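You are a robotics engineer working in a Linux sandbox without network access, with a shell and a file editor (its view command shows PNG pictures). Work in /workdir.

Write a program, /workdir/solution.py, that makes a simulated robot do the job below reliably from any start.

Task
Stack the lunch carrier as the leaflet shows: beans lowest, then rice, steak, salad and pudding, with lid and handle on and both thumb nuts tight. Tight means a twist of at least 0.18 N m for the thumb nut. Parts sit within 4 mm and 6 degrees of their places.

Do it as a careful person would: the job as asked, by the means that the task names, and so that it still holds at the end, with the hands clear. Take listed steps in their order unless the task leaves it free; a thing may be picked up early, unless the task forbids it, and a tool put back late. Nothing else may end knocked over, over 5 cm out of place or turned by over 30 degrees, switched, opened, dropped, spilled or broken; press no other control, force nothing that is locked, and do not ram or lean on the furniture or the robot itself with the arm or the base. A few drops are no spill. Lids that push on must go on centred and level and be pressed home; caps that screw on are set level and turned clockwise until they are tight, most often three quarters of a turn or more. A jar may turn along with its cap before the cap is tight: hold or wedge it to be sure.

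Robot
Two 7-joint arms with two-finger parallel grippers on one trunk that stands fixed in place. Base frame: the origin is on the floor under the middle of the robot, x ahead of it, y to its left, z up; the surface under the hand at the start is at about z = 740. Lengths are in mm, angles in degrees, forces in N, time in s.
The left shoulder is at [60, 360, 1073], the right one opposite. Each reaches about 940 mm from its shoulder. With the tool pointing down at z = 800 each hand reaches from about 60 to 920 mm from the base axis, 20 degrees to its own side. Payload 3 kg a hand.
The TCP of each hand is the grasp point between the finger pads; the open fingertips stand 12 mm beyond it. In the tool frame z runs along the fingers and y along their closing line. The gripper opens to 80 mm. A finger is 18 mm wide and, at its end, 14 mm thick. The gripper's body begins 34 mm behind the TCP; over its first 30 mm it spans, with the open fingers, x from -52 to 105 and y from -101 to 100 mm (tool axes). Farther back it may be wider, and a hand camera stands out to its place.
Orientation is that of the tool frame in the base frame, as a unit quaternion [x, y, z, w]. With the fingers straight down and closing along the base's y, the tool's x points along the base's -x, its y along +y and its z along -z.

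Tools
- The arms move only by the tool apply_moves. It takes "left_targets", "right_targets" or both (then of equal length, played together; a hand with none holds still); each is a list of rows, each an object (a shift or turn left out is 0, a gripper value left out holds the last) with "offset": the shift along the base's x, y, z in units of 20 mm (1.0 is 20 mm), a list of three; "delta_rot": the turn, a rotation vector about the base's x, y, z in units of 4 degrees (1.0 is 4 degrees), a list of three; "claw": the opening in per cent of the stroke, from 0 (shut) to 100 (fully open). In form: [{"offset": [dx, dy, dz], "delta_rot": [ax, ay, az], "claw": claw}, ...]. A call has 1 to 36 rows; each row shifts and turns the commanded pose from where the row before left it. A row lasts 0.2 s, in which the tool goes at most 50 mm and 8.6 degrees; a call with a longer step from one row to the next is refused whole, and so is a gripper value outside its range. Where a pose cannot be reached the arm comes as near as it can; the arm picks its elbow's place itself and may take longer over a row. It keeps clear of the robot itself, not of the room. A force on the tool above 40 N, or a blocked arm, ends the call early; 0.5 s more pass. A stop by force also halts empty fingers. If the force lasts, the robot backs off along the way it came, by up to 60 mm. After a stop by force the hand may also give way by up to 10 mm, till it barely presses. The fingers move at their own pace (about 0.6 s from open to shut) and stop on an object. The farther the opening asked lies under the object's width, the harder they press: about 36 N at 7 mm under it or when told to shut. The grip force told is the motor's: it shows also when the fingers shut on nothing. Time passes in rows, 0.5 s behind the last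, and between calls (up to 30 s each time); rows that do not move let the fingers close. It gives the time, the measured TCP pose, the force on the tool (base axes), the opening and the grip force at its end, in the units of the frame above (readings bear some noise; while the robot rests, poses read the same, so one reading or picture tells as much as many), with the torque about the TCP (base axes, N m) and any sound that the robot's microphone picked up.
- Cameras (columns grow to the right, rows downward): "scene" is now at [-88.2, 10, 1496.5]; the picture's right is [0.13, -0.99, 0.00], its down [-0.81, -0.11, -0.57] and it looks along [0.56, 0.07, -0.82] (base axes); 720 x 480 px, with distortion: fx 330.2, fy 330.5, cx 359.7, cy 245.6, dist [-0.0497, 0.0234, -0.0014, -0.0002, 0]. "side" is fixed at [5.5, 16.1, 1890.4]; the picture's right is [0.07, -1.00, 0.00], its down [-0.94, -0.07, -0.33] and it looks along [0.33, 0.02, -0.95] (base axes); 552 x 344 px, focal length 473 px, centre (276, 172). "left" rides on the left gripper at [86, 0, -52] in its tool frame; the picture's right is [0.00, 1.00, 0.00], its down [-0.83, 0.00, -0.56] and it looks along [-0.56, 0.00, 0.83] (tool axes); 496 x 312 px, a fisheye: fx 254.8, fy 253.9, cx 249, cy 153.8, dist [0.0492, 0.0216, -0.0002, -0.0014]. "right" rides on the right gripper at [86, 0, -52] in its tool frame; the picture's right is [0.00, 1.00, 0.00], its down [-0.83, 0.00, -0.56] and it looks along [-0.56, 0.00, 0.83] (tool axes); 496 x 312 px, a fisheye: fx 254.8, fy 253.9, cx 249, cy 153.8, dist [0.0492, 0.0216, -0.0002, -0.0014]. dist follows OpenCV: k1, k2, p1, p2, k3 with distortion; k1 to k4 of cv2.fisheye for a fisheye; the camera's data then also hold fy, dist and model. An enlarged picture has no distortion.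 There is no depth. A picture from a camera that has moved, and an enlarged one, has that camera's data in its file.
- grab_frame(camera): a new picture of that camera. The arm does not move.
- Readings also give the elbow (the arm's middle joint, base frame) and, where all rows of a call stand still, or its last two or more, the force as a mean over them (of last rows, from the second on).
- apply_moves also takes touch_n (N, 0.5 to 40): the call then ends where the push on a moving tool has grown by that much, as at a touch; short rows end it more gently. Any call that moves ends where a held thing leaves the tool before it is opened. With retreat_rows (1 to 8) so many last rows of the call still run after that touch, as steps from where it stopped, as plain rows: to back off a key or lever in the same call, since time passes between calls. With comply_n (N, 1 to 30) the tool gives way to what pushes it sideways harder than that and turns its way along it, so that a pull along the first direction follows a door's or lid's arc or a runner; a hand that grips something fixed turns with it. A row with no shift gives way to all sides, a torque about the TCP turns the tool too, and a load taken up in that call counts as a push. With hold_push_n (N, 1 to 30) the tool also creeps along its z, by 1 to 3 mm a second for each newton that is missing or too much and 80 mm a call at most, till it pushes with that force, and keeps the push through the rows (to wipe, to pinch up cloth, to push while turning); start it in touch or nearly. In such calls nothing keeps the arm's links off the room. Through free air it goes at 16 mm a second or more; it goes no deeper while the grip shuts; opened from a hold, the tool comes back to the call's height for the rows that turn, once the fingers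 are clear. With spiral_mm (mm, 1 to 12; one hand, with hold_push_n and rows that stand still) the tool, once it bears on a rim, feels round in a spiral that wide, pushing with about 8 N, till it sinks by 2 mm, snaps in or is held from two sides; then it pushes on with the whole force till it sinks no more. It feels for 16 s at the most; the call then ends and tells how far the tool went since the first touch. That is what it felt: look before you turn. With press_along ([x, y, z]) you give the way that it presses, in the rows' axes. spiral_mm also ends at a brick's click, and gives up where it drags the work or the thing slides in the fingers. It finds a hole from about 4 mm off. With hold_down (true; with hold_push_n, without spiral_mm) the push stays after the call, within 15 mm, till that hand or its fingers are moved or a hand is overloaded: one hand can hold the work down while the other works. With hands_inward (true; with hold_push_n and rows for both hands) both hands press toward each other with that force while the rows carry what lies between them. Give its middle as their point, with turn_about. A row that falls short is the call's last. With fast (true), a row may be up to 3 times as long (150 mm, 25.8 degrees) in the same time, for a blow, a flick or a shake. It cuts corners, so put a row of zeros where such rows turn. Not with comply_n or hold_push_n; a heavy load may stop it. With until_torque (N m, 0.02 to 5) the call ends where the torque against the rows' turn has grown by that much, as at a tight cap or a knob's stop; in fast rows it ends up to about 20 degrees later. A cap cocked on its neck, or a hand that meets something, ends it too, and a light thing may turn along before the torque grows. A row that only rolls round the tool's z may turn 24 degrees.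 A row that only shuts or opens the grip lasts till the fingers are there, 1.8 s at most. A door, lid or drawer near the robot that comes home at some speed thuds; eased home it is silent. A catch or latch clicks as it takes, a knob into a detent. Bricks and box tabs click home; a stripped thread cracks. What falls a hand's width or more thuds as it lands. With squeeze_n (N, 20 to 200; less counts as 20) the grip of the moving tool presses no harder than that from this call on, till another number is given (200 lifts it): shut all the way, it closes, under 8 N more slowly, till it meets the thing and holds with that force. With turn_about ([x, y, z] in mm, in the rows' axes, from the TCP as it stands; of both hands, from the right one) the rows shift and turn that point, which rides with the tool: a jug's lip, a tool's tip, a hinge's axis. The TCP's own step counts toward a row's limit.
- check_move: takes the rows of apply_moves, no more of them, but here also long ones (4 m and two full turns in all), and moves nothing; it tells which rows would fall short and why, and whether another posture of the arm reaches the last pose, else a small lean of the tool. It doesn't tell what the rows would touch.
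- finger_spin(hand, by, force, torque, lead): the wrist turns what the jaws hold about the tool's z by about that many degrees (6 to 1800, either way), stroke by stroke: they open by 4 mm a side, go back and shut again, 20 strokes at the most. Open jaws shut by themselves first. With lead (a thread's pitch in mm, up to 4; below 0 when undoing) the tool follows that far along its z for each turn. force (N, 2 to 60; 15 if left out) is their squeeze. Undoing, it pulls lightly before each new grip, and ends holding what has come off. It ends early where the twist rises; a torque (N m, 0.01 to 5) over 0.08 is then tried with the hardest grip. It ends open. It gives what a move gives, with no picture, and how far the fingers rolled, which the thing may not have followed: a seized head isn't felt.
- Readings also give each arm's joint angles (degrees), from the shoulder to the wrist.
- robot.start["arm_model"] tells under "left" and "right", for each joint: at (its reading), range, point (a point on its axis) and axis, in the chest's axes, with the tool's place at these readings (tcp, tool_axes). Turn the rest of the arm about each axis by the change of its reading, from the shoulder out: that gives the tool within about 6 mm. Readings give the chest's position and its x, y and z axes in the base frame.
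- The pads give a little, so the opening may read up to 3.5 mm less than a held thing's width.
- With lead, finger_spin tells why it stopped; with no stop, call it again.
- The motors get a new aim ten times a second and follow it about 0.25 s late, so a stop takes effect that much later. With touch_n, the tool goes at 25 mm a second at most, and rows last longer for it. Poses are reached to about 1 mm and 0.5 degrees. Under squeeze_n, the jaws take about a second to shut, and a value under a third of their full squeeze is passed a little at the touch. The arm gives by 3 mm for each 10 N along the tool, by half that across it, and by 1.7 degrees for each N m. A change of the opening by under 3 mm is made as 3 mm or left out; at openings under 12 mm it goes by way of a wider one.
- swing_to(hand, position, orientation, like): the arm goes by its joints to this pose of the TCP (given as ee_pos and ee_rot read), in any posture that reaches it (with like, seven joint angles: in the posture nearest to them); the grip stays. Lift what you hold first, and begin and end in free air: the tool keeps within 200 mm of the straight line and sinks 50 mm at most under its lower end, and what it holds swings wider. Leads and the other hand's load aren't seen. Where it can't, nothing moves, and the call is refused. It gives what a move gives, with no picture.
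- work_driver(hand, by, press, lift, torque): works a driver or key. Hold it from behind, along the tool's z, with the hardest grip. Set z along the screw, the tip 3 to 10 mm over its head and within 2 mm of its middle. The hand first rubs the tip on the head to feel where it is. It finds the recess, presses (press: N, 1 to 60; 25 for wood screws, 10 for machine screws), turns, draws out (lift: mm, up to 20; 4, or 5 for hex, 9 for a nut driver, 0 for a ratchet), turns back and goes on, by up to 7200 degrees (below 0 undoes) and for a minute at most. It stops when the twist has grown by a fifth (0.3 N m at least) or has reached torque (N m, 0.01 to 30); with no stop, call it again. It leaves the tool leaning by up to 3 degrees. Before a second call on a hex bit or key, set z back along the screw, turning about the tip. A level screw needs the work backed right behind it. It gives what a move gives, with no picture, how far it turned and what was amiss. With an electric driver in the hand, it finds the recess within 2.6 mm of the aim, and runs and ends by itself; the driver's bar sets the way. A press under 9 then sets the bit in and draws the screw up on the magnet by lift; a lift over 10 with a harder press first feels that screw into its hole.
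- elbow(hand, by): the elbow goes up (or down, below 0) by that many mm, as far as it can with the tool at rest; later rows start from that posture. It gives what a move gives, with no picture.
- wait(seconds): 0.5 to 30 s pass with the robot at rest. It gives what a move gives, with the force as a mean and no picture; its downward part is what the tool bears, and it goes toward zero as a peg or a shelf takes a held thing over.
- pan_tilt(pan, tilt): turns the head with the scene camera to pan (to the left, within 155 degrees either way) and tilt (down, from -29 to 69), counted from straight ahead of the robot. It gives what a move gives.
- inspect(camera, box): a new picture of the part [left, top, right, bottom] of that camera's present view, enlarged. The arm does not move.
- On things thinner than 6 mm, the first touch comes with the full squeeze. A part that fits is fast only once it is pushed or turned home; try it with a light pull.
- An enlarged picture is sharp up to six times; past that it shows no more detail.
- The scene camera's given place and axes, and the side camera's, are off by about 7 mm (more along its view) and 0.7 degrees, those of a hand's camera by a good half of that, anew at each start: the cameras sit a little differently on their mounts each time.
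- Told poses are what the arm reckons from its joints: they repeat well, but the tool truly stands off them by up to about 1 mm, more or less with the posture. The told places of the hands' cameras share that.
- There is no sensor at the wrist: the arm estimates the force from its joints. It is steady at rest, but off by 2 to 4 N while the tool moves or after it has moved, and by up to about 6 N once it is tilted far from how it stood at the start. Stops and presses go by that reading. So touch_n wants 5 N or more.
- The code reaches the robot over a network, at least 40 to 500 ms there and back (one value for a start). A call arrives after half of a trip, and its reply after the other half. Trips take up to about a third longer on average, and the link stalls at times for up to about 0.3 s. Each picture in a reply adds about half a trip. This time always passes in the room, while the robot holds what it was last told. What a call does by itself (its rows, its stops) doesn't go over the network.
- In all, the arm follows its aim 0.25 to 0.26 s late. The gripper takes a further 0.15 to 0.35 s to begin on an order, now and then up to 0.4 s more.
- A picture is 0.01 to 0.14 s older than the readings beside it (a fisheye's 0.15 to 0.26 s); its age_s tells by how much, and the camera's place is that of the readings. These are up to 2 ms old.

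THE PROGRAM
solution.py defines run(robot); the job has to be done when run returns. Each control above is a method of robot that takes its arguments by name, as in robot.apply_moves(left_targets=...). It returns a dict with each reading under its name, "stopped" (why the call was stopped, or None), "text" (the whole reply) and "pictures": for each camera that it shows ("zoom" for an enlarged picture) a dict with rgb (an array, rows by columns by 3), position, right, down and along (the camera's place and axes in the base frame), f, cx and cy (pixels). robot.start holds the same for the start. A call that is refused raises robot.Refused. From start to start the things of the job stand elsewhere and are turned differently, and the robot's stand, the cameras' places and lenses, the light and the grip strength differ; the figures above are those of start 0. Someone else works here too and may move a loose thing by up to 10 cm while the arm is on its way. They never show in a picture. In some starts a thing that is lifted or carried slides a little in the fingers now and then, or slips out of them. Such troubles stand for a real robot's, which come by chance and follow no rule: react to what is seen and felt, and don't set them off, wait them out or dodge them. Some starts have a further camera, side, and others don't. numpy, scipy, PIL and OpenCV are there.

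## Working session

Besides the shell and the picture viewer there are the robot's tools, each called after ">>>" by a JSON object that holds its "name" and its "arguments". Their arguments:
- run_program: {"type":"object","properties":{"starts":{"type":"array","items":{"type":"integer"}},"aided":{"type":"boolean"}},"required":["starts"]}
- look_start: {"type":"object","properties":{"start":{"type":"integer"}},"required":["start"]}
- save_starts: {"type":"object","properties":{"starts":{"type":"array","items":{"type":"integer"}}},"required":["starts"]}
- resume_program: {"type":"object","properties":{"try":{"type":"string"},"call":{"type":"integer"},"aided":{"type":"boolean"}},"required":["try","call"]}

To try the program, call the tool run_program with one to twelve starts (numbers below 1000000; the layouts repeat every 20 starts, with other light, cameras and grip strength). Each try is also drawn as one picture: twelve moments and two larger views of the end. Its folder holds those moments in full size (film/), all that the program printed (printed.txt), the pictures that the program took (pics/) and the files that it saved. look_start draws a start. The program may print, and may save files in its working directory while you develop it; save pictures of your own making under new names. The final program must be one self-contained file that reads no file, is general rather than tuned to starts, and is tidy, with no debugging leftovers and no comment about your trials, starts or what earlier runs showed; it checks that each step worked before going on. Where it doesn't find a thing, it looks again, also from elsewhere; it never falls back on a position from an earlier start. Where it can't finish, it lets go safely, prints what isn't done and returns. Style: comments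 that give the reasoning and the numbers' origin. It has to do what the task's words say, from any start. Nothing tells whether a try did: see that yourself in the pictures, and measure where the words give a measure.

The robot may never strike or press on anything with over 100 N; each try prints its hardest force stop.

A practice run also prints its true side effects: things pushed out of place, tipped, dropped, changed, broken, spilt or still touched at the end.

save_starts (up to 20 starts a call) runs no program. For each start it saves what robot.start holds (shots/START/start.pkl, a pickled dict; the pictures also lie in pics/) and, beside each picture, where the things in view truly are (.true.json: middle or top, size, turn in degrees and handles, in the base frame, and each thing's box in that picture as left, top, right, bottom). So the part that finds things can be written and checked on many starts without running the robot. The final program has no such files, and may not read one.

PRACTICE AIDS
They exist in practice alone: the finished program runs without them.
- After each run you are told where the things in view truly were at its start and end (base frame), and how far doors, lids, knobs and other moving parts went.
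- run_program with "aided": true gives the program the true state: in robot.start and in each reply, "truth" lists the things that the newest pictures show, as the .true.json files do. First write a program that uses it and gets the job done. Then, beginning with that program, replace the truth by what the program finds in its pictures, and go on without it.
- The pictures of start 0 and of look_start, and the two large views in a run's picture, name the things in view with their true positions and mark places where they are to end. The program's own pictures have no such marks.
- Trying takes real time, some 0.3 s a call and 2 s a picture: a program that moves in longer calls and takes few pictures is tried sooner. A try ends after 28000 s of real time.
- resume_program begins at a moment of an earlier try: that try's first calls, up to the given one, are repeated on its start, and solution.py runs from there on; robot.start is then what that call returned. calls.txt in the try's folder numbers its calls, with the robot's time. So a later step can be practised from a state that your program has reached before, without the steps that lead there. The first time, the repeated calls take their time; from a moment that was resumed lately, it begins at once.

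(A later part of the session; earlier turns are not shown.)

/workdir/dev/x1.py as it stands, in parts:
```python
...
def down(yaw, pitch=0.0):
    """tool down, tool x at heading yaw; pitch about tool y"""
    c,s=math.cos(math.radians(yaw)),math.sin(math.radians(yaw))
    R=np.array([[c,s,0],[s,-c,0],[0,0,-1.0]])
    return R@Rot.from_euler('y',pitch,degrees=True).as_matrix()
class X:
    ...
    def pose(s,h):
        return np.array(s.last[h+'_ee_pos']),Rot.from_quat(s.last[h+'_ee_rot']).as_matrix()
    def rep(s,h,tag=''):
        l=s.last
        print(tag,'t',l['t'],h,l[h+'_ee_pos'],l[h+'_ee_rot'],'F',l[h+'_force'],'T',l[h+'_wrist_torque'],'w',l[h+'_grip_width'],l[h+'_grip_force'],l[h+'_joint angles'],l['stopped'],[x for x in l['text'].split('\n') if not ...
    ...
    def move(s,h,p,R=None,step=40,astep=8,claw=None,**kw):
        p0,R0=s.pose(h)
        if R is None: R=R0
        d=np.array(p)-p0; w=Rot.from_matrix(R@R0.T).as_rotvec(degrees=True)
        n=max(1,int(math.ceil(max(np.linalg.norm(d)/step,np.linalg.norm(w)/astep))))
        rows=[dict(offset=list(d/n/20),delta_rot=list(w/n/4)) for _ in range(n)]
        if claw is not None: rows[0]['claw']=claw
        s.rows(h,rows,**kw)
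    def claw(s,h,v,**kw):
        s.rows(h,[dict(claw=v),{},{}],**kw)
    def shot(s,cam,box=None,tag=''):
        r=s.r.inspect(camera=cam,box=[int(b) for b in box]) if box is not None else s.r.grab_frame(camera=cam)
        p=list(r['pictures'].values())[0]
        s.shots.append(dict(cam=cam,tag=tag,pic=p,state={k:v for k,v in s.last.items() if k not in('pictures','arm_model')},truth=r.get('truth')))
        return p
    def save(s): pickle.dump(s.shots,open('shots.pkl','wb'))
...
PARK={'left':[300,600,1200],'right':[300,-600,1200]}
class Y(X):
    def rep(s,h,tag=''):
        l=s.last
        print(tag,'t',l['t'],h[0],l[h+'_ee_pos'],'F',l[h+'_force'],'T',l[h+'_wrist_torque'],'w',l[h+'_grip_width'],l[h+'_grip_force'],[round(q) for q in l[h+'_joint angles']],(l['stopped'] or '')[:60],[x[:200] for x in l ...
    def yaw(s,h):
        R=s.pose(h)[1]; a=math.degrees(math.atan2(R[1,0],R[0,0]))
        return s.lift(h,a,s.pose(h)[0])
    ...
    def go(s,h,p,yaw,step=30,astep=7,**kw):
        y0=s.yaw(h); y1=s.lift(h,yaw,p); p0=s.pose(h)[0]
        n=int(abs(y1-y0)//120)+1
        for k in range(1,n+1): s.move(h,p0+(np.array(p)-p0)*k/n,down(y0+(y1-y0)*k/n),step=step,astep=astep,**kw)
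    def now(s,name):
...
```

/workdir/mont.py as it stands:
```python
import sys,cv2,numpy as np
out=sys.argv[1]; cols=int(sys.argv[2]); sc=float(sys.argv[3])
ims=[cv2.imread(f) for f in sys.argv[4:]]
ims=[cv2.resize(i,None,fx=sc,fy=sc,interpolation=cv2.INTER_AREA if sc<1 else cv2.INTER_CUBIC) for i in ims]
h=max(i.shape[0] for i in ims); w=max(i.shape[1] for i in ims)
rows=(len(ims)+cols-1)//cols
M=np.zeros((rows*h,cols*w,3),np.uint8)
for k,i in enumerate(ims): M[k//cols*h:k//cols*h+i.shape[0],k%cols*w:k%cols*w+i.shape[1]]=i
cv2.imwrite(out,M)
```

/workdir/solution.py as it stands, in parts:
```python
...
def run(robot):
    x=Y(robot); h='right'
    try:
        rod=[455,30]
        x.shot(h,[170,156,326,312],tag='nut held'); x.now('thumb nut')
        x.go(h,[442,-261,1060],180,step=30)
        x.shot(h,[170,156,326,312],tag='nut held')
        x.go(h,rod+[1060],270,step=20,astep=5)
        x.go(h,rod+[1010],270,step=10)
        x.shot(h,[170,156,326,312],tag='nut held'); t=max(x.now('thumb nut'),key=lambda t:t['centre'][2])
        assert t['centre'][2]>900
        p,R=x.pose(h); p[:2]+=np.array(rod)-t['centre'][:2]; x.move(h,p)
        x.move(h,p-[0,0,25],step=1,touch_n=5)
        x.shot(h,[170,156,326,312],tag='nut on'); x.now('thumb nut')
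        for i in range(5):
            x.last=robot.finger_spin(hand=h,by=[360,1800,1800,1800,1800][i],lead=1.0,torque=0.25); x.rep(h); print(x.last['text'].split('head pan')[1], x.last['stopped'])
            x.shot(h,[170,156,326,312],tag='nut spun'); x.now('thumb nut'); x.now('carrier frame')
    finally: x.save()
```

>>> {"name": "resume_program", "arguments": {"try": "006_start2", "call": 197, "aided": true}}

```text
start 2: the program crashed; ended at 278 s after 8 calls; force stops 2, the hardest at 49 N; side effects: none; picture: runs/007_start2/film.png
truly, at the start (base frame, mm): carrier frame middle [455.0, 100.0, 862.0], turned -90.0 degrees; bean pan middle [554.0, 509.0, 761.0], turned -52.0 degrees; rice pan middle [619.0, -112.0, 761.0], turned -118.0 degrees; steak pan middle [306.0, 127.0, 761.0], turned -80.0 degrees; salad pan middle [356.0, 391.0, 761.0], turned 98.0 degrees; pudding pan middle [530.0, 290.0, 761.0], turned -60.0 degrees; carrier lid middle [635.0, -338.0, 752.0], turned -172.0 degrees; carrying handle middle [359.0, -154.0, 762.0], turned 13.0 degrees; thumb nut middle [342.0, -261.0, 747.0], turned 92.0 degrees; thumb nut middle [316.0, -377.0, 747.0], turned 79.0 degrees; carrier leaflet middle [769.0, 489.0, 873.0], turned -91.0 degrees
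truly, at the end (base frame, mm): carrier frame middle [455.0, 100.0, 862.0], turned -90.0 degrees; bean pan middle [455.0, 99.0, 768.0], turned -90.0 degrees; rice pan middle [455.0, 101.0, 806.0], turned -90.0 degrees; steak pan middle [455.0, 100.0, 844.0], turned -90.0 degrees; salad pan middle [455.0, 100.0, 882.0], turned 90.0 degrees; pudding pan middle [456.0, 101.0, 920.0], turned -90.0 degrees; carrier lid middle [576.0, -192.0, 752.0], turned -145.0 degrees; carrying handle middle [359.0, -154.0, 762.0], turned 13.0 degrees; thumb nut middle [342.0, -261.0, 747.0], turned 92.0 degrees; thumb nut middle [316.0, -377.0, 747.0], turned 79.0 degrees
   truth [('thumb nut', [342.0, -261.0, 747.0], 92.0, 0, [740.0, 754.0]), ('thumb nut', [316.0, -377.0, 747.0], 79.0, 0, [740.0, 754.0])]
 t 271.7 r [442.0, -261.8, 1059.4] F [1.1, 0.5, -0.1] T [-0.07, 0.21, 0.13] w 44.0 0.1 [18, -26, -4, 147, -2, 59, 16]  ['stops so far: 2, the hardest at 49 N']
 t 276.0 r [454.6, 29.6, 1058.4] F [-1.2, -1.4, 1.6] T [0.02, -0.06, 0.1] w 44.0 0.0 [39, 2, 6, 118, -1, 61, -45]  ['stops so far: 2, the hardest at 49 N']
 t 277.6 r [455.2, 29.7, 1010.6] F [1.0, 3.1, 2.7] T [-0.35, 0.18, 0.25] w 44.0 0.0 [38, 5, 6, 122, -1, 53, -45]  ['stops so far: 2, the hardest at 49 N']
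   truth [('thumb nut', [342.0, -261.0, 747.0], 92.0, 0, [740.0, 754.0]), ('thumb nut', [316.0, -377.0, 747.0], 79.0, 0, [740.0, 754.0])]
Traceback (most recent call last):
  File "solution.py", line 80, in run
    assert t['centre'][2]>900
           ^^^^^^^^^^^^^^^^^^
AssertionError
```

```bash
cd /workdir; R=$(ls -d runs/* | tail -1); echo $R; cut -c1-400 $R/printed.txt | head -12; P=$R/pics; python3 mont.py pics/a.png 4 0.6 $(ls $P/*zoom.png | head -8)
```

```text
runs/007_start2
   truth [('thumb nut', [342.0, -261.0, 747.0], 92.0, 0, [740.0, 754.0]), ('thumb nut', [316.0, -377.0, 747.0], 79.0, 0, [740.0, 754.0])]
 t 271.7 r [442.0, -261.8, 1059.4] F [1.1, 0.5, -0.1] T [-0.07, 0.21, 0.13] w 44.0 0.1 [18, -26, -4, 147, -2, 59, 16]  ['stops so far: 2, the hardest at 49 N']
 t 276.0 r [454.6, 29.6, 1058.4] F [-1.2, -1.4, 1.6] T [0.02, -0.06, 0.1] w 44.0 0.0 [39, 2, 6, 118, -1, 61, -45]  ['stops so far: 2, the hardest at 49 N']
 t 277.6 r [455.2, 29.7, 1010.6] F [1.0, 3.1, 2.7] T [-0.35, 0.18, 0.25] w 44.0 0.0 [38, 5, 6, 122, -1, 53, -45]  ['stops so far: 2, the hardest at 49 N']
   truth [('thumb nut', [342.0, -261.0, 747.0], 92.0, 0, [740.0, 754.0]), ('thumb nut', [316.0, -377.0, 747.0], 79.0, 0, [740.0, 754.0])]
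Traceback (most recent call last):
  File "solution.py", line 80, in run
    assert t['centre'][2]>900
```

View /workdir/pics/a.png

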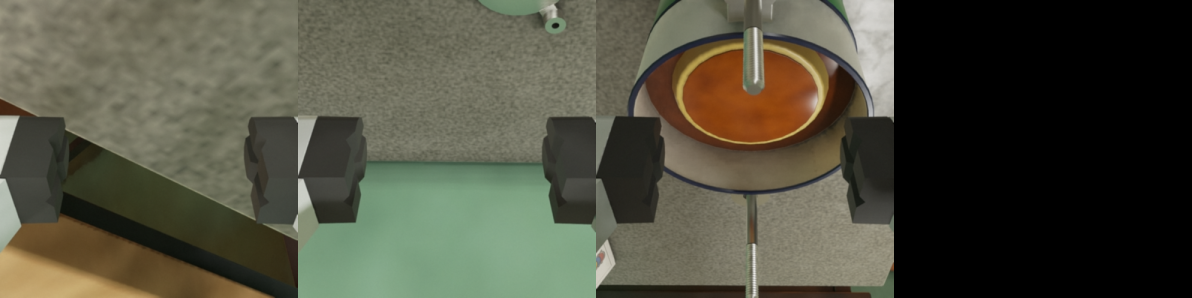

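```bash
cd /workdir; cat dev/x1.py > solution.py; cat >> solution.py <<'E'
def run(robot):
    x=Y(robot); h='right'
    def swing(p,yaw,like=None):
        kw={} if like is None else dict(like=like)
        x.last=robot.swing_to(hand=h,position=list(map(float,p)),orientation=list(Rot.from_matrix(down(yaw)).as_quat()),**kw); x.rep(h,'swing')
    try:
        x.go('left',PARK['left'],180)
        swing([500,-200,1100],180,[20,0,0,125,0,55,20])
        swing([500,-200,1060],180,[20,0,0,125,0,55,20])
        swing([500,-200,1060],180,[60,20,-40,125,20,55,0])
        swing([500,-200,1060],180,[20,0,0,125,0,55,20])
        swing([500,-200,1060],20,[20,0,0,125,0,55,-180])
        swing([500,-200,1060],180,[20,0,0,125,0,55,20])
        c=[386,-81]; rod=[455,-20]
        x.go(h,[c[0],c[1],1060],230,claw=60)
        x.go(h,[c[0],c[1],780],230)
        x.go(h,[c[0],c[1],755],230,step=5)
        x.claw(h,0)
        x.go(h,[c[0],c[1],1060],230,step=30)
        x.go(h,rod+[1060],270,step=20,astep=5)
        x.go(h,rod+[1010],270,step=10)
        x.shot(h,[170,156,326,312],tag='nut held'); t=max(x.now('thumb nut'),key=lambda t:t['centre'][2])
        assert t['centre'][2]>900
        p,R=x.pose(h); p[:2]+=np.array(rod)-t['centre'][:2]; x.move(h,p)
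        x.move(h,p-[0,0,25],step=1,touch_n=5)
        x.shot(h,[170,156,326,312],tag='nut on'); x.now('thumb nut')
        for i in range(4):
            x.last=robot.finger_spin(hand=h,by=[360,1800,1800,1800,1800][i],lead=1.0,torque=0.25); x.rep(h); print([k for k in x.last if not k.startswith(('left','right'))])
            x.shot(h,[170,156,326,312],tag='nut spun'); x.now('thumb nut'); x.now('carrier frame')
        x.move(h,x.pose(h)[0]+[0,0,60])
        # take the other rod and shift the frame
        x.go(h,[455,120,1040],270,claw=40)
        x.go(h,[455,120,975],270,step=10)
        x.claw(h,0)
        x.go(h,[455,120,981],270,step=2); x.now('carrier frame')
        x.go(h,[455,190,981],270,step=5); x.now('carrier frame')
        x.go(h,[455,190,975],270,step=2)
        x.claw(h,40)
        x.go(h,[455,190,1100],270)
    finally: x.save()
E
```

```text
(no output)
```

>>> {"name": "run_program", "arguments": {"starts": [8], "aided": true}}

```text
start 8: the program ran to its end; ended at 230 s after 47 calls; force stops 0; side effects: none; picture: runs/008_start8/film.png
truly, at the start (base frame, mm): carrier frame middle [455.0, 50.0, 862.0], turned -90.0 degrees; bean pan middle [569.0, 513.0, 761.0], turned -66.0 degrees; rice pan middle [634.0, -111.0, 761.0], turned 148.0 degrees; steak pan middle [290.0, 273.0, 761.0], turned 16.0 degrees; salad pan middle [396.0, 491.0, 761.0], turned -99.0 degrees; pudding pan middle [479.0, 245.0, 761.0], turned -75.0 degrees; carrier lid middle [413.0, -404.0, 752.0], turned -178.0 degrees; carrying handle middle [486.0, -159.0, 762.0], turned -90.0 degrees; thumb nut middle [386.0, -81.0, 747.0], turned 15.0 degrees; thumb nut middle [278.0, -272.0, 747.0], turned 53.0 degrees; carrier leaflet middle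 [791.0, 406.0, 873.0], turned -89.0 degrees
truly, at the end (base frame, mm): carrier frame middle [533.0, -39.0, 862.0], turned 153.0 degrees; bean pan middle [569.0, 513.0, 761.0], turned -66.0 degrees; rice pan middle [639.0, -128.0, 761.0], turned 158.0 degrees; steak pan middle [290.0, 273.0, 761.0], turned 16.0 degrees; salad pan middle [396.0, 491.0, 761.0], turned -99.0 degrees; pudding pan middle [479.0, 245.0, 761.0], turned -75.0 degrees; carrier lid middle [413.0, -404.0, 752.0], turned -178.0 degrees; carrying handle middle [484.0, -160.0, 762.0], turned -89.0 degrees; thumb nut middle [471.0, -7.0, 972.0], turned -57.0 degrees; thumb nut middle [278.0, -272.0, 747.0], turned 53.0 degrees
', 'pictures']
   truth [('thumb nut', [452.0, -21.0, 974.0], 107.0, 0, [967.0, 981.0]), ('thumb nut', [278.0, -272.0, 747.0], 53.0, 0, [740.0, 754.0])]
   truth [('carrier frame', [454.0, 49.0, 862.0], -92.0, 0, [740.0, 984.0])]
 t 207.7 r [453.8, -16.8, 979.9] F [-1.7, 1.0, 1.3] T [-0.04, -0.02, -0.1] w 39.7 0.0 [21, 2, 20, 130, -1, 47, 35]  ['fingers rolled: 842.0', 'strokes: 7']
['stopped', 'text', 't', 'chest position', 'chest axes', 'head pan, tilt', 'fingers rolled', 'strokes', 'truth', 'pictures']
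   truth [('thumb nut', [472.0, -7.0, 972.0], -57.0, 0, [965.0, 979.0]), ('thumb nut', [278.0, -272.0, 747.0], 53.0, 0, [740.0, 754.0])]
   truth [('carrier frame', [534.0, -39.0, 862.0], 153.0, 0, [740.0, 984.0])]
 t 211.5 r [452.4, -16.1, 980.4] F [-1.9, 0.5, -1.6] T [0.02, 0.05, -0.1] w 0.0 0.3 [21, 2, 20, 130, -1, 47, 35] the jaws are shut, and hold nothing ['fingers rolled: 0.0', 'strokes: 0']
['stopped', 'text', 't', 'chest position', 'chest axes', 'head pan, tilt', 'fingers rolled', 'strokes', 'truth', 'pictures']
   truth [('thumb nut', [474.0, -12.0, 974.0], -55.0, 1, [967.0, 981.0]), ('thumb nut', [278.0, -272.0, 747.0], 53.0, 0, [740.0, 754.0])]
   truth [('carrier frame', [535.0, -42.0, 863.0], 155.0, 1, [739.0, 986.0])]
 t 213.0 r [453.0, -16.1, 1040.9] F [-0.9, -0.2, -1.3] T [0.07, 0.09, -0.15] w 0.0 0.1 [21, -3, 20, 126, 1, 56, 33]  []
 t 216.0 r [455.1, 119.4, 1038.9] F [-0.2, -1.1, -0.1] T [0.2, 0.02, -0.13] w 31.9 0.0 [25, 16, 27, 105, -8, 62, -34]  []
 t 218.0 r [455.4, 120.1, 975.9] F [0.9, -0.9, 1.7] T [0.05, 0.27, -0.09] w 31.9 0.0 [26, 20, 26, 108, -11, 54, -32]  []
 t 219.7 r [455.3, 120.1, 974.8] F [0.6, 0.3, 0.9] T [-0.03, 0.23, -0.05] w 0.0 25.6 [26, 20, 26, 108, -11, 54, -32]  []
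 t 221.1 r [455.0, 120.0, 982.0] F [0.1, 0.0, -0.9] T [0.06, 0.18, -0.07] w 0.0 25.8 [26, 20, 26, 108, -11, 54, -32]  []
   truth [('carrier frame', [533.0, -39.0, 862.0], 153.0, 0, [740.0, 984.0])]
 t 224.8 r [454.3, 190.3, 980.9] F [-1.4, -0.9, 1.2] T [0.07, 0.03, -0.04] w 0.0 25.8 [33, 30, 26, 94, -14, 60, -27]  []
   truth [('carrier frame', [533.0, -39.0, 862.0], 153.0, 0, [740.0, 984.0])]
 t 226.2 r [455.6, 190.7, 974.0] F [-2.1, 0.9, 0.5] T [-0.18, 0.03, -0.03] w 0.0 26.0 [33, 30, 26, 94, -15, 59, -27]  []
 t 227.8 r [455.7, 190.8, 974.1] F [-2.0, 1.0, 0.5] T [-0.18, 0.04, -0.04] w 31.9 0.1 [33, 30, 26, 94, -15, 59, -27]  []
 t 229.5 r [455.1, 189.3, 1100.3] F [-0.3, -0.5, 0.1] T [0.02, 0.12, -0.17] w 31.9 0.0 [32, 25, 28, 83, -11, 75, -29]  []
```

```bash
cd /workdir; R=$(ls -d runs/* | tail -1); echo $R; cut -c1-400 $R/printed.txt | sed -n '2,8p;14,26p'; P=$R/pics; python3 mont.py pics/a.png 3 0.6 $(ls $P/*zoom.png | head -8)
```

```text
runs/008_start8
swing t 5.0 r [499.5, -200.7, 1100.3] F [-0.3, 0.4, -0.4] T [0.04, 0.2, -0.07] w 80.0 0.0 [19, -15, 1, 131, 0, 64, 20]  []
swing t 6.0 r [499.6, -200.1, 1059.6] F [-0.9, -0.2, 1.0] T [0.06, -0.03, -0.11] w 80.0 0.0 [19, -13, 1, 135, 0, 58, 20]  []
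swing t 7.1 r [499.6, -199.8, 1059.9] F [-0.2, -0.1, 1.1] T [0.0, 0.13, -0.08] w 80.0 0.2 [28, -13, -8, 135, -2, 58, 22]  []
swing t 8.2 r [500.0, -200.2, 1059.6] F [-1.9, -0.4, -0.5] T [-0.01, -0.03, -0.06] w 80.0 0.1 [20, -13, 0, 135, 0, 58, 20]  []
swing t 13.7 r [499.9, -199.8, 1059.8] F [-0.5, 0.7, 0.3] T [0.01, 0.16, -0.08] w 80.0 0.2 [23, -13, -3, 135, 0, 58, -179]  []
swing t 19.2 r [499.9, -200.1, 1059.9] F [0.6, 0.6, -0.5] T [-0.09, 0.23, -0.03] w 80.0 0.1 [18, -13, 2, 135, 0, 58, 20]  []
 t 21.4 r [385.9, -80.7, 1059.4] F [-0.2, -0.8, 1.4] T [0.01, 0.05, -0.03] w 48.0 0.0 [33, -20, 8, 141, 3, 59, -12]  []
 t 34.7 r [454.5, -19.7, 1009.1] F [-0.7, 0.3, 0.8] T [0.01, 0.07, -0.11] w 26.4 33.1 [36, 0, 4, 129, 0, 52, -49]  []
   truth [('thumb nut', [454.0, -19.0, 1002.0], 56.0, 0, [995.0, 1009.0]), ('thumb nut', [278.0, -272.0, 747.0], 53.0, 0, [740.0, 754.0])]
 t 35.8 r [455.8, -20.7, 1009.1] F [-1.6, -1.3, 0.5] T [0.16, 0.02, -0.1] w 26.4 33.6 [36, 0, 4, 128, 0, 52, -50]  []
 t 41.6 r [455.7, -21.6, 985.1] F [-2.0, -1.6, 3.6] T [-0.11, 0.12, -0.01] w 26.0 32.9 [36, 2, 4, 130, 0, 48, -50]  []
   truth [('thumb nut', [455.0, -21.0, 978.0], 56.0, 0, [971.0, 985.0]), ('thumb nut', [278.0, -272.0, 747.0], 53.0, 0, [740.0, 754.0])]
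 t 71.8 r [454.1, -20.8, 984.3] F [-0.9, -0.6, -0.5] T [0.08, 0.05, 0.0] w 41.2 0.0 [29, 2, 12, 130, 0, 48, -49]  ['fingers rolled: 360.0', 'strokes: 4']
['stopped', 'text', 't', 'chest position', 'chest axes', 'head pan, tilt', 'fingers rolled', 'strokes', 'truth', 'pictures']
   truth [('thumb nut', [454.0, -21.0, 977.0], 69.0, 0, [970.0, 984.0]), ('thumb nut', [278.0, -272.0, 747.0], 53.0, 0, [740.0, 754.0])]
   truth [('carrier frame', [455.0, 49.0, 862.0], -90.0, 0, [740.0, 984.0])]
 t 136.2 r [452.7, -20.2, 982.3] F [-0.1, -0.5, -0.5] T [0.15, 0.17, 0.0] w 39.1 0.0 [24, 2, 17, 131, -1, 47, 92]  ['fingers rolled: 1040.0', 'strokes: 7']
['stopped', 'text', 't', 'chest position', 'chest axes', 'head pan, tilt', 'fingers rolled', 'strokes', 'truth', 'pictures']
   truth [('thumb nut', [452.0, -21.0, 974.0], 107.0, 0, [967.0, 981.0]), ('thumb nut', [278.0, -272.0, 747.0], 53.0, 0, [740.0, 754.0])]
   truth [('carrier frame', [454.0, 49.0, 862.0], -92.0, 0, [740.0, 984.0])]
```

View /workdir/pics/a.png

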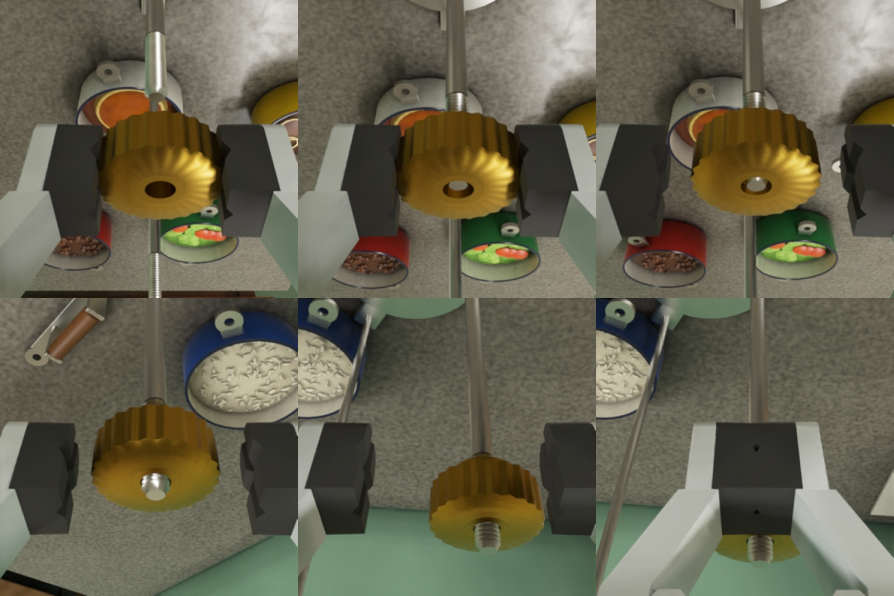

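```bash
cd /workdir; mkdir -p src; cat > src/a_geom.py <<'E'
import itertools
import math

import cv2
import numpy as np
from scipy import ndimage, optimize
from scipy.spatial.transform import Rotation

# --------------------------------------------------------------------------------------------
# Poses: 4 x 4 matrices, in mm and degrees
# --------------------------------------------------------------------------------------------

UP = np.array([0.0, 0.0, 1.0])


def rigid(position=(0, 0, 0), turn=(0, 0, 0)):
    """The pose at a position, turned by a rotation vector."""
    pose = np.eye(4)
    pose[:3, :3] = cv2.Rodrigues(np.radians(np.asarray(turn, float)))[0]
    pose[:3, 3] = position
    return pose


def upright(x, y, z, yaw):
    return rigid((x, y, z), (0, 0, yaw))


def pointing_down(x, y, z, yaw):
    """A tool pose with the fingers straight down and the tool's x along the heading yaw."""
    return upright(x, y, z, yaw) @ rigid(turn=(180, 0, 0))


def shifted(pose, step):
    return rigid(step) @ pose


def raised(pose, z):
    return shifted(pose, (0, 0, z - pose[2, 3]))


def apply(pose, points):
    return np.asarray(points, float) @ pose[:3, :3].T + pose[:3, 3]


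def inverse(pose):
    return np.linalg.inv(pose)


def yaw_of(pose):
    return math.degrees(math.atan2(pose[1, 0], pose[0, 0]))


def tilt_of(pose):
    return math.degrees(math.acos(min(1.0, abs(pose[2, 2]))))


def wrap(angle, period=360.0):
    return (angle + period / 2) % period - period / 2


def unit(vectors):
    return vectors / np.maximum(np.linalg.norm(vectors, axis=-1, keepdims=True), 1e-9)


def dot(a, b):
    return np.sum(a * b, axis=-1)


def step_between(a, b):
    """Shift and rotation vector, in the base's axes, that lead from pose a to pose b."""
    turn = Rotation.from_matrix(b[:3, :3] @ a[:3, :3].T).as_rotvec(degrees=True)
    return b[:3, 3] - a[:3, 3], turn


def apart(a, b):
    """The distance between two poses on the table's plane."""
    return float(np.linalg.norm(a[:2, 3] - b[:2, 3]))


E
cat > src/c_fit.py <<'E'
# --------------------------------------------------------------------------------------------
# Fitting edge models to pictures
# --------------------------------------------------------------------------------------------

def camera_pose(picture):
    """The told pose of a picture's camera: x to the right, y down, z along the view."""
    pose = np.eye(4)
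    u, _, vt = np.linalg.svd(np.stack([picture[k] for k in ("right", "down", "along")], 1))
    pose[:3, :3], pose[:3, 3] = u @ vt, picture["position"]
    return pose


class View:
    """An enlarged, hence undistorted, picture. mount corrects the camera's told pose."""

    def __init__(self, picture, mount=np.eye(4), tool=None, opening=0.0):
        self.told = camera_pose(picture)
        self.pose = self.told @ mount
        self.tool, self.opening = tool, opening
        self.f = picture["f"]
        # The told centre counts from the picture's corner, the arrays from a pixel's middle.
        self.centre = np.array([picture["cx"], picture["cy"]]) - 0.5
        self.rgb = picture["rgb"].astype(np.float32)
        self.size = np.array(self.rgb.shape[1::-1])
        # On a log scale an edge counts by its ratio of brightness, whatever the exposure;
        # the added 20 levels keep the grain in dark places from counting.
        self.tone = cv2.GaussianBlur(np.log(self.rgb + 20), (0, 0), 0.8)

    def project(self, seen):
        """Pixels of points given in the camera's own frame."""
        return self.f * seen[..., :2] / np.maximum(seen[..., 2:], 1.0) + self.centre

    def pixels(self, points):
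        return self.project(apply(inverse(self.pose), points))

    def covers(self, pixels, margin=2):
        return np.all((pixels >= margin) & (pixels <= self.size - 1 - margin), axis=-1)

    def colours(self, points):
        """The colours at those of the points that lie in the picture."""
        pixels = self.pixels(points)
        pixels = pixels[self.covers(pixels)]
        return sample(self.rgb, pixels[:, None])[:, 0] if len(pixels) else np.zeros((0, 3))

    def behind_hand(self, points):
        """Which of the points the camera's own fingers or gripper hide."""
        if self.tool is None:
            return np.zeros(len(points), bool)
        into_tool = inverse(self.tool)
        return hidden(apply(into_tool, points), apply(into_tool, self.pose[:3, 3]),
                      hand_solids(self.opening))


def sample(image, pixels):
    pixels = np.asarray(pixels, np.float32)
    return cv2.remap(image, pixels[..., 0], pixels[..., 1], cv2.INTER_LINEAR,
                     borderMode=cv2.BORDER_REPLICATE)


def hidden(points, eye, solids):
    """Which points one of the solids hides from the eye.

    A solid is (low corner, high corner, round): a box, or the upright cylinder within it.
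    """
    ray = eye - points
    ray[np.abs(ray) < 1e-6] = 1e-6
    out = np.zeros(len(points), bool)
    for low, high, is_round in solids:
        near, far = np.sort([(low - points) / ray, (high - points) / ray], axis=0)
        if is_round:
            off, flat = points[:, :2] - np.add(low, high)[:2] / 2, ray[:, :2]
            a, b = dot(flat, flat), dot(off, flat)
            root = np.sqrt(np.maximum(b * b - a * (dot(off, off) - (high[0] - low[0]) ** 2 / 4), 0))
            near[:, 0], far[:, 0] = (-b - root) / a, (-b + root) / a
        out |= np.maximum(near.max(1), 0) < np.minimum(far.min(1), 1)
    return out


class Probes:
    """The visible points of a shape's edges in one view, with their normals in the picture."""

    def __init__(self, shape, view, pose, screens=()):
        """screens: further (shape, pose) that may stand in the line of sight."""
        eye = apply(inverse(pose), view.pose[:3, 3])
        edges = shape.edges(eye)
        counts = [len(e.points) for e in edges]
        points = np.vstack([e.points for e in edges])
        tangents = np.vstack([np.gradient(e.points, axis=0) for e in edges])
        world = apply(pose, points)
        pixels = view.pixels(world)
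        along = unit(view.pixels(apply(pose, points + 0.01 * tangents)) - pixels)
        depth = apply(inverse(view.pose), world)[:, 2]
        keep = view.covers(pixels, 4) & (depth > 20) & ~hidden(points, eye, shape.solids)
        if shape.behind_hand:
            keep &= ~view.behind_hand(world)
        for other, place in screens:
            into = inverse(place)
            keep &= ~hidden(apply(into, world), apply(into, view.pose[:3, 3]), other.solids)
        self.view, self.keep = view, keep
        self.points, self.pixels, self.along = points[keep], pixels[keep], along[keep]
        # With rows growing downward this normal points to the right of the edge's run.
        self.normal = np.stack([-self.along[:, 1], self.along[:, 0]], 1)
        self.scale = view.f / depth[keep]
        self.edge = np.repeat(np.arange(len(edges)), counts)[keep]
        self.sense = np.repeat([e.sense for e in edges], counts)[keep]
        self.name = np.repeat([e.name for e in edges], counts)[keep]

    def contrast(self, offsets):
        """The step in tone across each probe at these offsets (pixels) along its normal.

        Neighbours on an edge are averaged first: that cancels the table's speckle, not the edge.
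        """
        grid = self.pixels[:, None] + offsets[None, :, None] * self.normal[:, None]
        step = (sample(self.view.tone, grid + self.normal[:, None])
                - sample(self.view.tone, grid - self.normal[:, None]))
        index = np.flatnonzero(self.keep)
        total, count = step.copy(), np.ones(len(step))
        for k in (1, 2):
            joined = (index[k:] - index[:-k] == k) & (self.edge[k:] == self.edge[:-k])
            total[k:] += step[:-k] * joined[:, None, None]
            total[:-k] += step[k:] * joined[:, None, None]
            count[k:] += joined
            count[:-k] += joined
        step = total / count[:, None, None]
        strength = np.sqrt(np.mean(step ** 2, axis=2))
        return np.where(step.sum(2) * self.sense[:, None] < 0, 0.0, strength)

    def search(self, reach):
        """Find each probe's edge within reach (mm) of where it is expected."""
        self.reach = np.clip(reach * self.scale, 2.0, 60.0)
        if not len(self.points):
            self.shift = self.weight = np.zeros(0)
            return self
        width = int(self.reach.max()) + 1
        offsets = np.arange(-width, width + 1.0)
        c = self.contrast(offsets)
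        peak = (c[:, 1:-1] >= c[:, :-2]) & (c[:, 1:-1] > c[:, 2:])
        away = offsets[None, 1:-1] / self.reach[:, None]
        merit = peak * np.sqrt(c[:, 1:-1]) * np.exp(-0.7 * away ** 2) * (np.abs(away) <= 1)
        rows, best = np.arange(len(c)), merit.argmax(1) + 1
        before, at, after = c[rows, best - 1], c[rows, best], c[rows, best + 1]
        self.shift = offsets[best] + 0.5 * (after - before) / np.maximum(
            2 * at - before - after, 1e-6) * (merit.max(1) > 0)
        self.weight = np.clip(at / FULL_EDGE, 0, 1) * (at > FAINT_EDGE) * (merit.max(1) > 0)
        return self

    def misses(self, seen_from):
        """Pixels by which the edges found lie off the shape, at this pose in the camera's frame."""
        pixels = self.view.project(apply(seen_from, self.points))
        return dot(pixels - self.pixels, self.normal) - self.shift

    def hits(self):
        """Which probes have an edge within a pixel and a quarter, or 0.25 mm if that is more."""
        return (self.weight > 0) & (np.abs(self.shift) < np.maximum(1.25, 0.25 * self.scale))


def adjust(probes, seen_from, x, sigma):
    """Least squares for the unknowns x, each held to zero within its sigma.

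    seen_from(x) gives, for each set of probes, the shape's pose in the camera's frame.
    """
    def misses(values):
        return np.concatenate([p.misses(t) for p, t in zip(probes, seen_from(values))])

    weight = np.concatenate([p.weight for p in probes])
    reach = np.concatenate([p.reach for p in probes])
    x, free = x.copy(), np.flatnonzero(sigma)
    now = misses(x)
    slope = np.stack([(misses(x + 0.01 * np.eye(len(x))[k]) - now) / 0.01 for k in free], 1)
    prior, step = sigma[free] ** -2.0, np.zeros(len(free))
    for share in (0.6, 0.4, 0.25, 0.25, 0.25):
        # Cauchy weights drop the probes that took a neighbouring edge. Neighbours share their
        # pixels, so about five probes count as one measurement good to a pixel.
        w = 0.2 * weight / (1 + ((now + slope @ step) / np.maximum(share * reach, 0.6)) ** 2)
        step = -np.linalg.solve(slope.T @ (w[:, None] * slope) + np.diag(prior),
                                slope.T @ (w * now) + prior * x[free])
    x[free] += step
    return x


class Fit:
    """A shape's pose, refined in one or more views from a guess.

    sigma says how far the guess may be off along and about the shape's own axes.
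    """

    def __init__(self, shape, views, guess, sigma, reaches, screens=()):
        x, sigma = np.zeros(6), np.array(sigma, float)
        cameras = [inverse(v.pose) for v in views]

        def pose(values):
            return guess @ rigid(values[:3], values[3:])

        def probes(reach):
            return [Probes(shape, v, pose(x), screens).search(reach) for v in views]

        for reach in reaches:
            x = adjust(probes(reach), lambda values: [c @ pose(values) for c in cameras], x, sigma)
        final = probes(reaches[-1])
        self.pose = pose(x)
        self.hits = np.concatenate([p.hits() for p in final])
        self.names = np.concatenate([p.name for p in final])

    def share(self, *names):
        """The share of the visible edges (with these names) that the pictures confirm."""
        chosen = np.isin(self.names, names) if names else np.ones(len(self.hits), bool)
        return float(self.hits[chosen].sum() / max(chosen.sum(), 8))


E
cat > dev/geo.py <<'E'
exec(open('src/a_geom.py').read()); exec(open('src/c_fit.py').read())
import pickle, collections
FULL_EDGE=0.12; FAINT_EDGE=0.025
Edge=collections.namedtuple('Edge','name points sense')
def arc(name,x,y,z,r,a0=0,a1=360,sense=0,n=None):
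    a=np.radians(np.linspace(a0,a1,n or 40,endpoint=False))
    return Edge(name,np.stack([x+r*np.cos(a),y+r*np.sin(a),z+0*a],1),sense)
def line(name,p,q,sense=0,n=20): return Edge(name,np.linspace(p,q,n),sense)
def flanks(name,x,y,r,z0,z1,eye,n=20):
    d=eye[:2]-(x,y); a=math.atan2(d[1],d[0]); b=math.acos(min(1,r/np.linalg.norm(d)))
    return [line(name,(x+r*math.cos(t),y+r*math.sin(t),z0),(x+r*math.cos(t),y+r*math.sin(t),z1),n=n) for t in (a+b,a-b)]
def cyl(x,y,r,z0,z1): return (np.array([x-r,y-r,z0]),np.array([x+r,y+r,z1]),True)
def box(lo,hi): return (np.array(lo,float),np.array(hi,float),False)
def hand_solids(w): return [box((-11,s*w/2 if s>0 else -w/2-26,-40),(11,w/2+26 if s>0 else -w/2,13)) for s in (1,-1)]+[box((-25,-100,-90),(22,100,-35))]
def load(run): return pickle.load(open(f'runs/{run}/shots.pkl','rb'))
def tool_of(s):
    h=s['cam']; T=np.eye(4); T[:3,:3]=Rotation.from_quat(s['state'][h+'_ee_rot']).as_matrix(); T[:3,3]=s['state'][h+'_ee_pos']; return T
def view(s,m=np.eye(4)): return View(s['pic'],m,tool_of(s),s['state'][s['cam']+'_grip_width'])
def draw(v,probes,sc=2,crop=True):
    im=cv2.resize(v.rgb.astype(np.uint8)[:,:,::-1],None,fx=sc,fy=sc,interpolation=cv2.INTER_CUBIC).copy()
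    for p in probes:
        h=p.hits() if hasattr(p,'weight') else np.ones(len(p.pixels),bool)
        for q,k in zip(p.pixels,h): cv2.circle(im,tuple(int(round(t*16)) for t in (q+.5)*sc-.5),12,(255,0,255) if k else (0,255,255),-1,cv2.LINE_AA,4)
    if crop:
        P=np.vstack([p.pixels for p in probes])*sc
        if len(P):
            lo=np.maximum(P.min(0)-25,0).astype(int); hi=(P.max(0)+25).astype(int); im=im[lo[1]:hi[1],lo[0]:hi[0]]
    return im
def sheet(ims,path,cols=3,size=500):
    out=[]
    for i in ims:
        k=size/max(i.shape[:2]); i=cv2.resize(i,None,fx=k,fy=k,interpolation=cv2.INTER_AREA if k<1 else cv2.INTER_CUBIC)
        o=np.zeros((size,size,3),np.uint8); o[:i.shape[0],:i.shape[1]]=i[:size,:size]; out.append(o)
    while len(out)%cols: out.append(np.zeros_like(out[0]))
    cv2.imwrite(path,np.vstack([np.hstack(out[k:k+cols]) for k in range(0,len(out),cols)]))
E
cat > dev/g1.py <<'E'
exec(open('dev/geo.py').read())
S=load('003_start3')
for s in S[:3]+load('005_start2')[1:3]+load('005_start2')[5:7]:
    T=inverse(tool_of(s))@camera_pose(s['pic']); print(s['cam'],T[:3,3].round(2),Rotation.from_matrix(T[:3,:3]).as_rotvec(degrees=True).round(2), T[:3,2].round(4))
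S=load('005_start2')
ims=[S[i]['pic']['rgb'][:,:,::-1] for i in (2,)]+[S[i]['pic']['rgb'][:,:,::-1] for i in (11,)]
cv2.imwrite('pics/a.png',np.hstack([cv2.resize(ims[0][200:340,330:430],None,fx=5,fy=5,interpolation=cv2.INTER_CUBIC),cv2.resize(ims[1][200:340,330:430],None,fx=5,fy=5,interpolation=cv2.INTER_CUBIC),cv2.resize(ims[1][330:470,130:230],None,fx=5,fy=5,interpolation=cv2.INTER_CUBIC)]))
E
python3 dev/g1.py
```

```text
right [ 85.7   -0.67 -51.77] [-26.75 -26.72  87.12] [-5.611e-01  1.000e-04  8.278e-01]
right [ 85.99  -1.26 -51.5 ] [-26.85 -26.84  87.11] [-5.631e-01 -1.000e-04  8.264e-01]
right [ 8.540e+01  8.000e-02 -5.167e+01] [-26.76 -26.85  87.1 ] [-0.5624 -0.0011  0.8268]
left [ 86.52  -0.51 -52.02] [-26.76 -26.64  87.09] [-0.5605  0.0014  0.8282]
left [ 86.27  -0.55 -52.28] [-26.66 -26.67  86.99] [-5.600e-01  4.000e-04  8.285e-01]
right [ 86.8   -0.8  -51.79] [-26.9  -26.72  87.01] [-0.5626  0.0022  0.8267]
right [ 87.28  -0.33 -51.98] [-26.88 -26.91  87.08] [-5.641e-01 -4.000e-04  8.257e-01]
```

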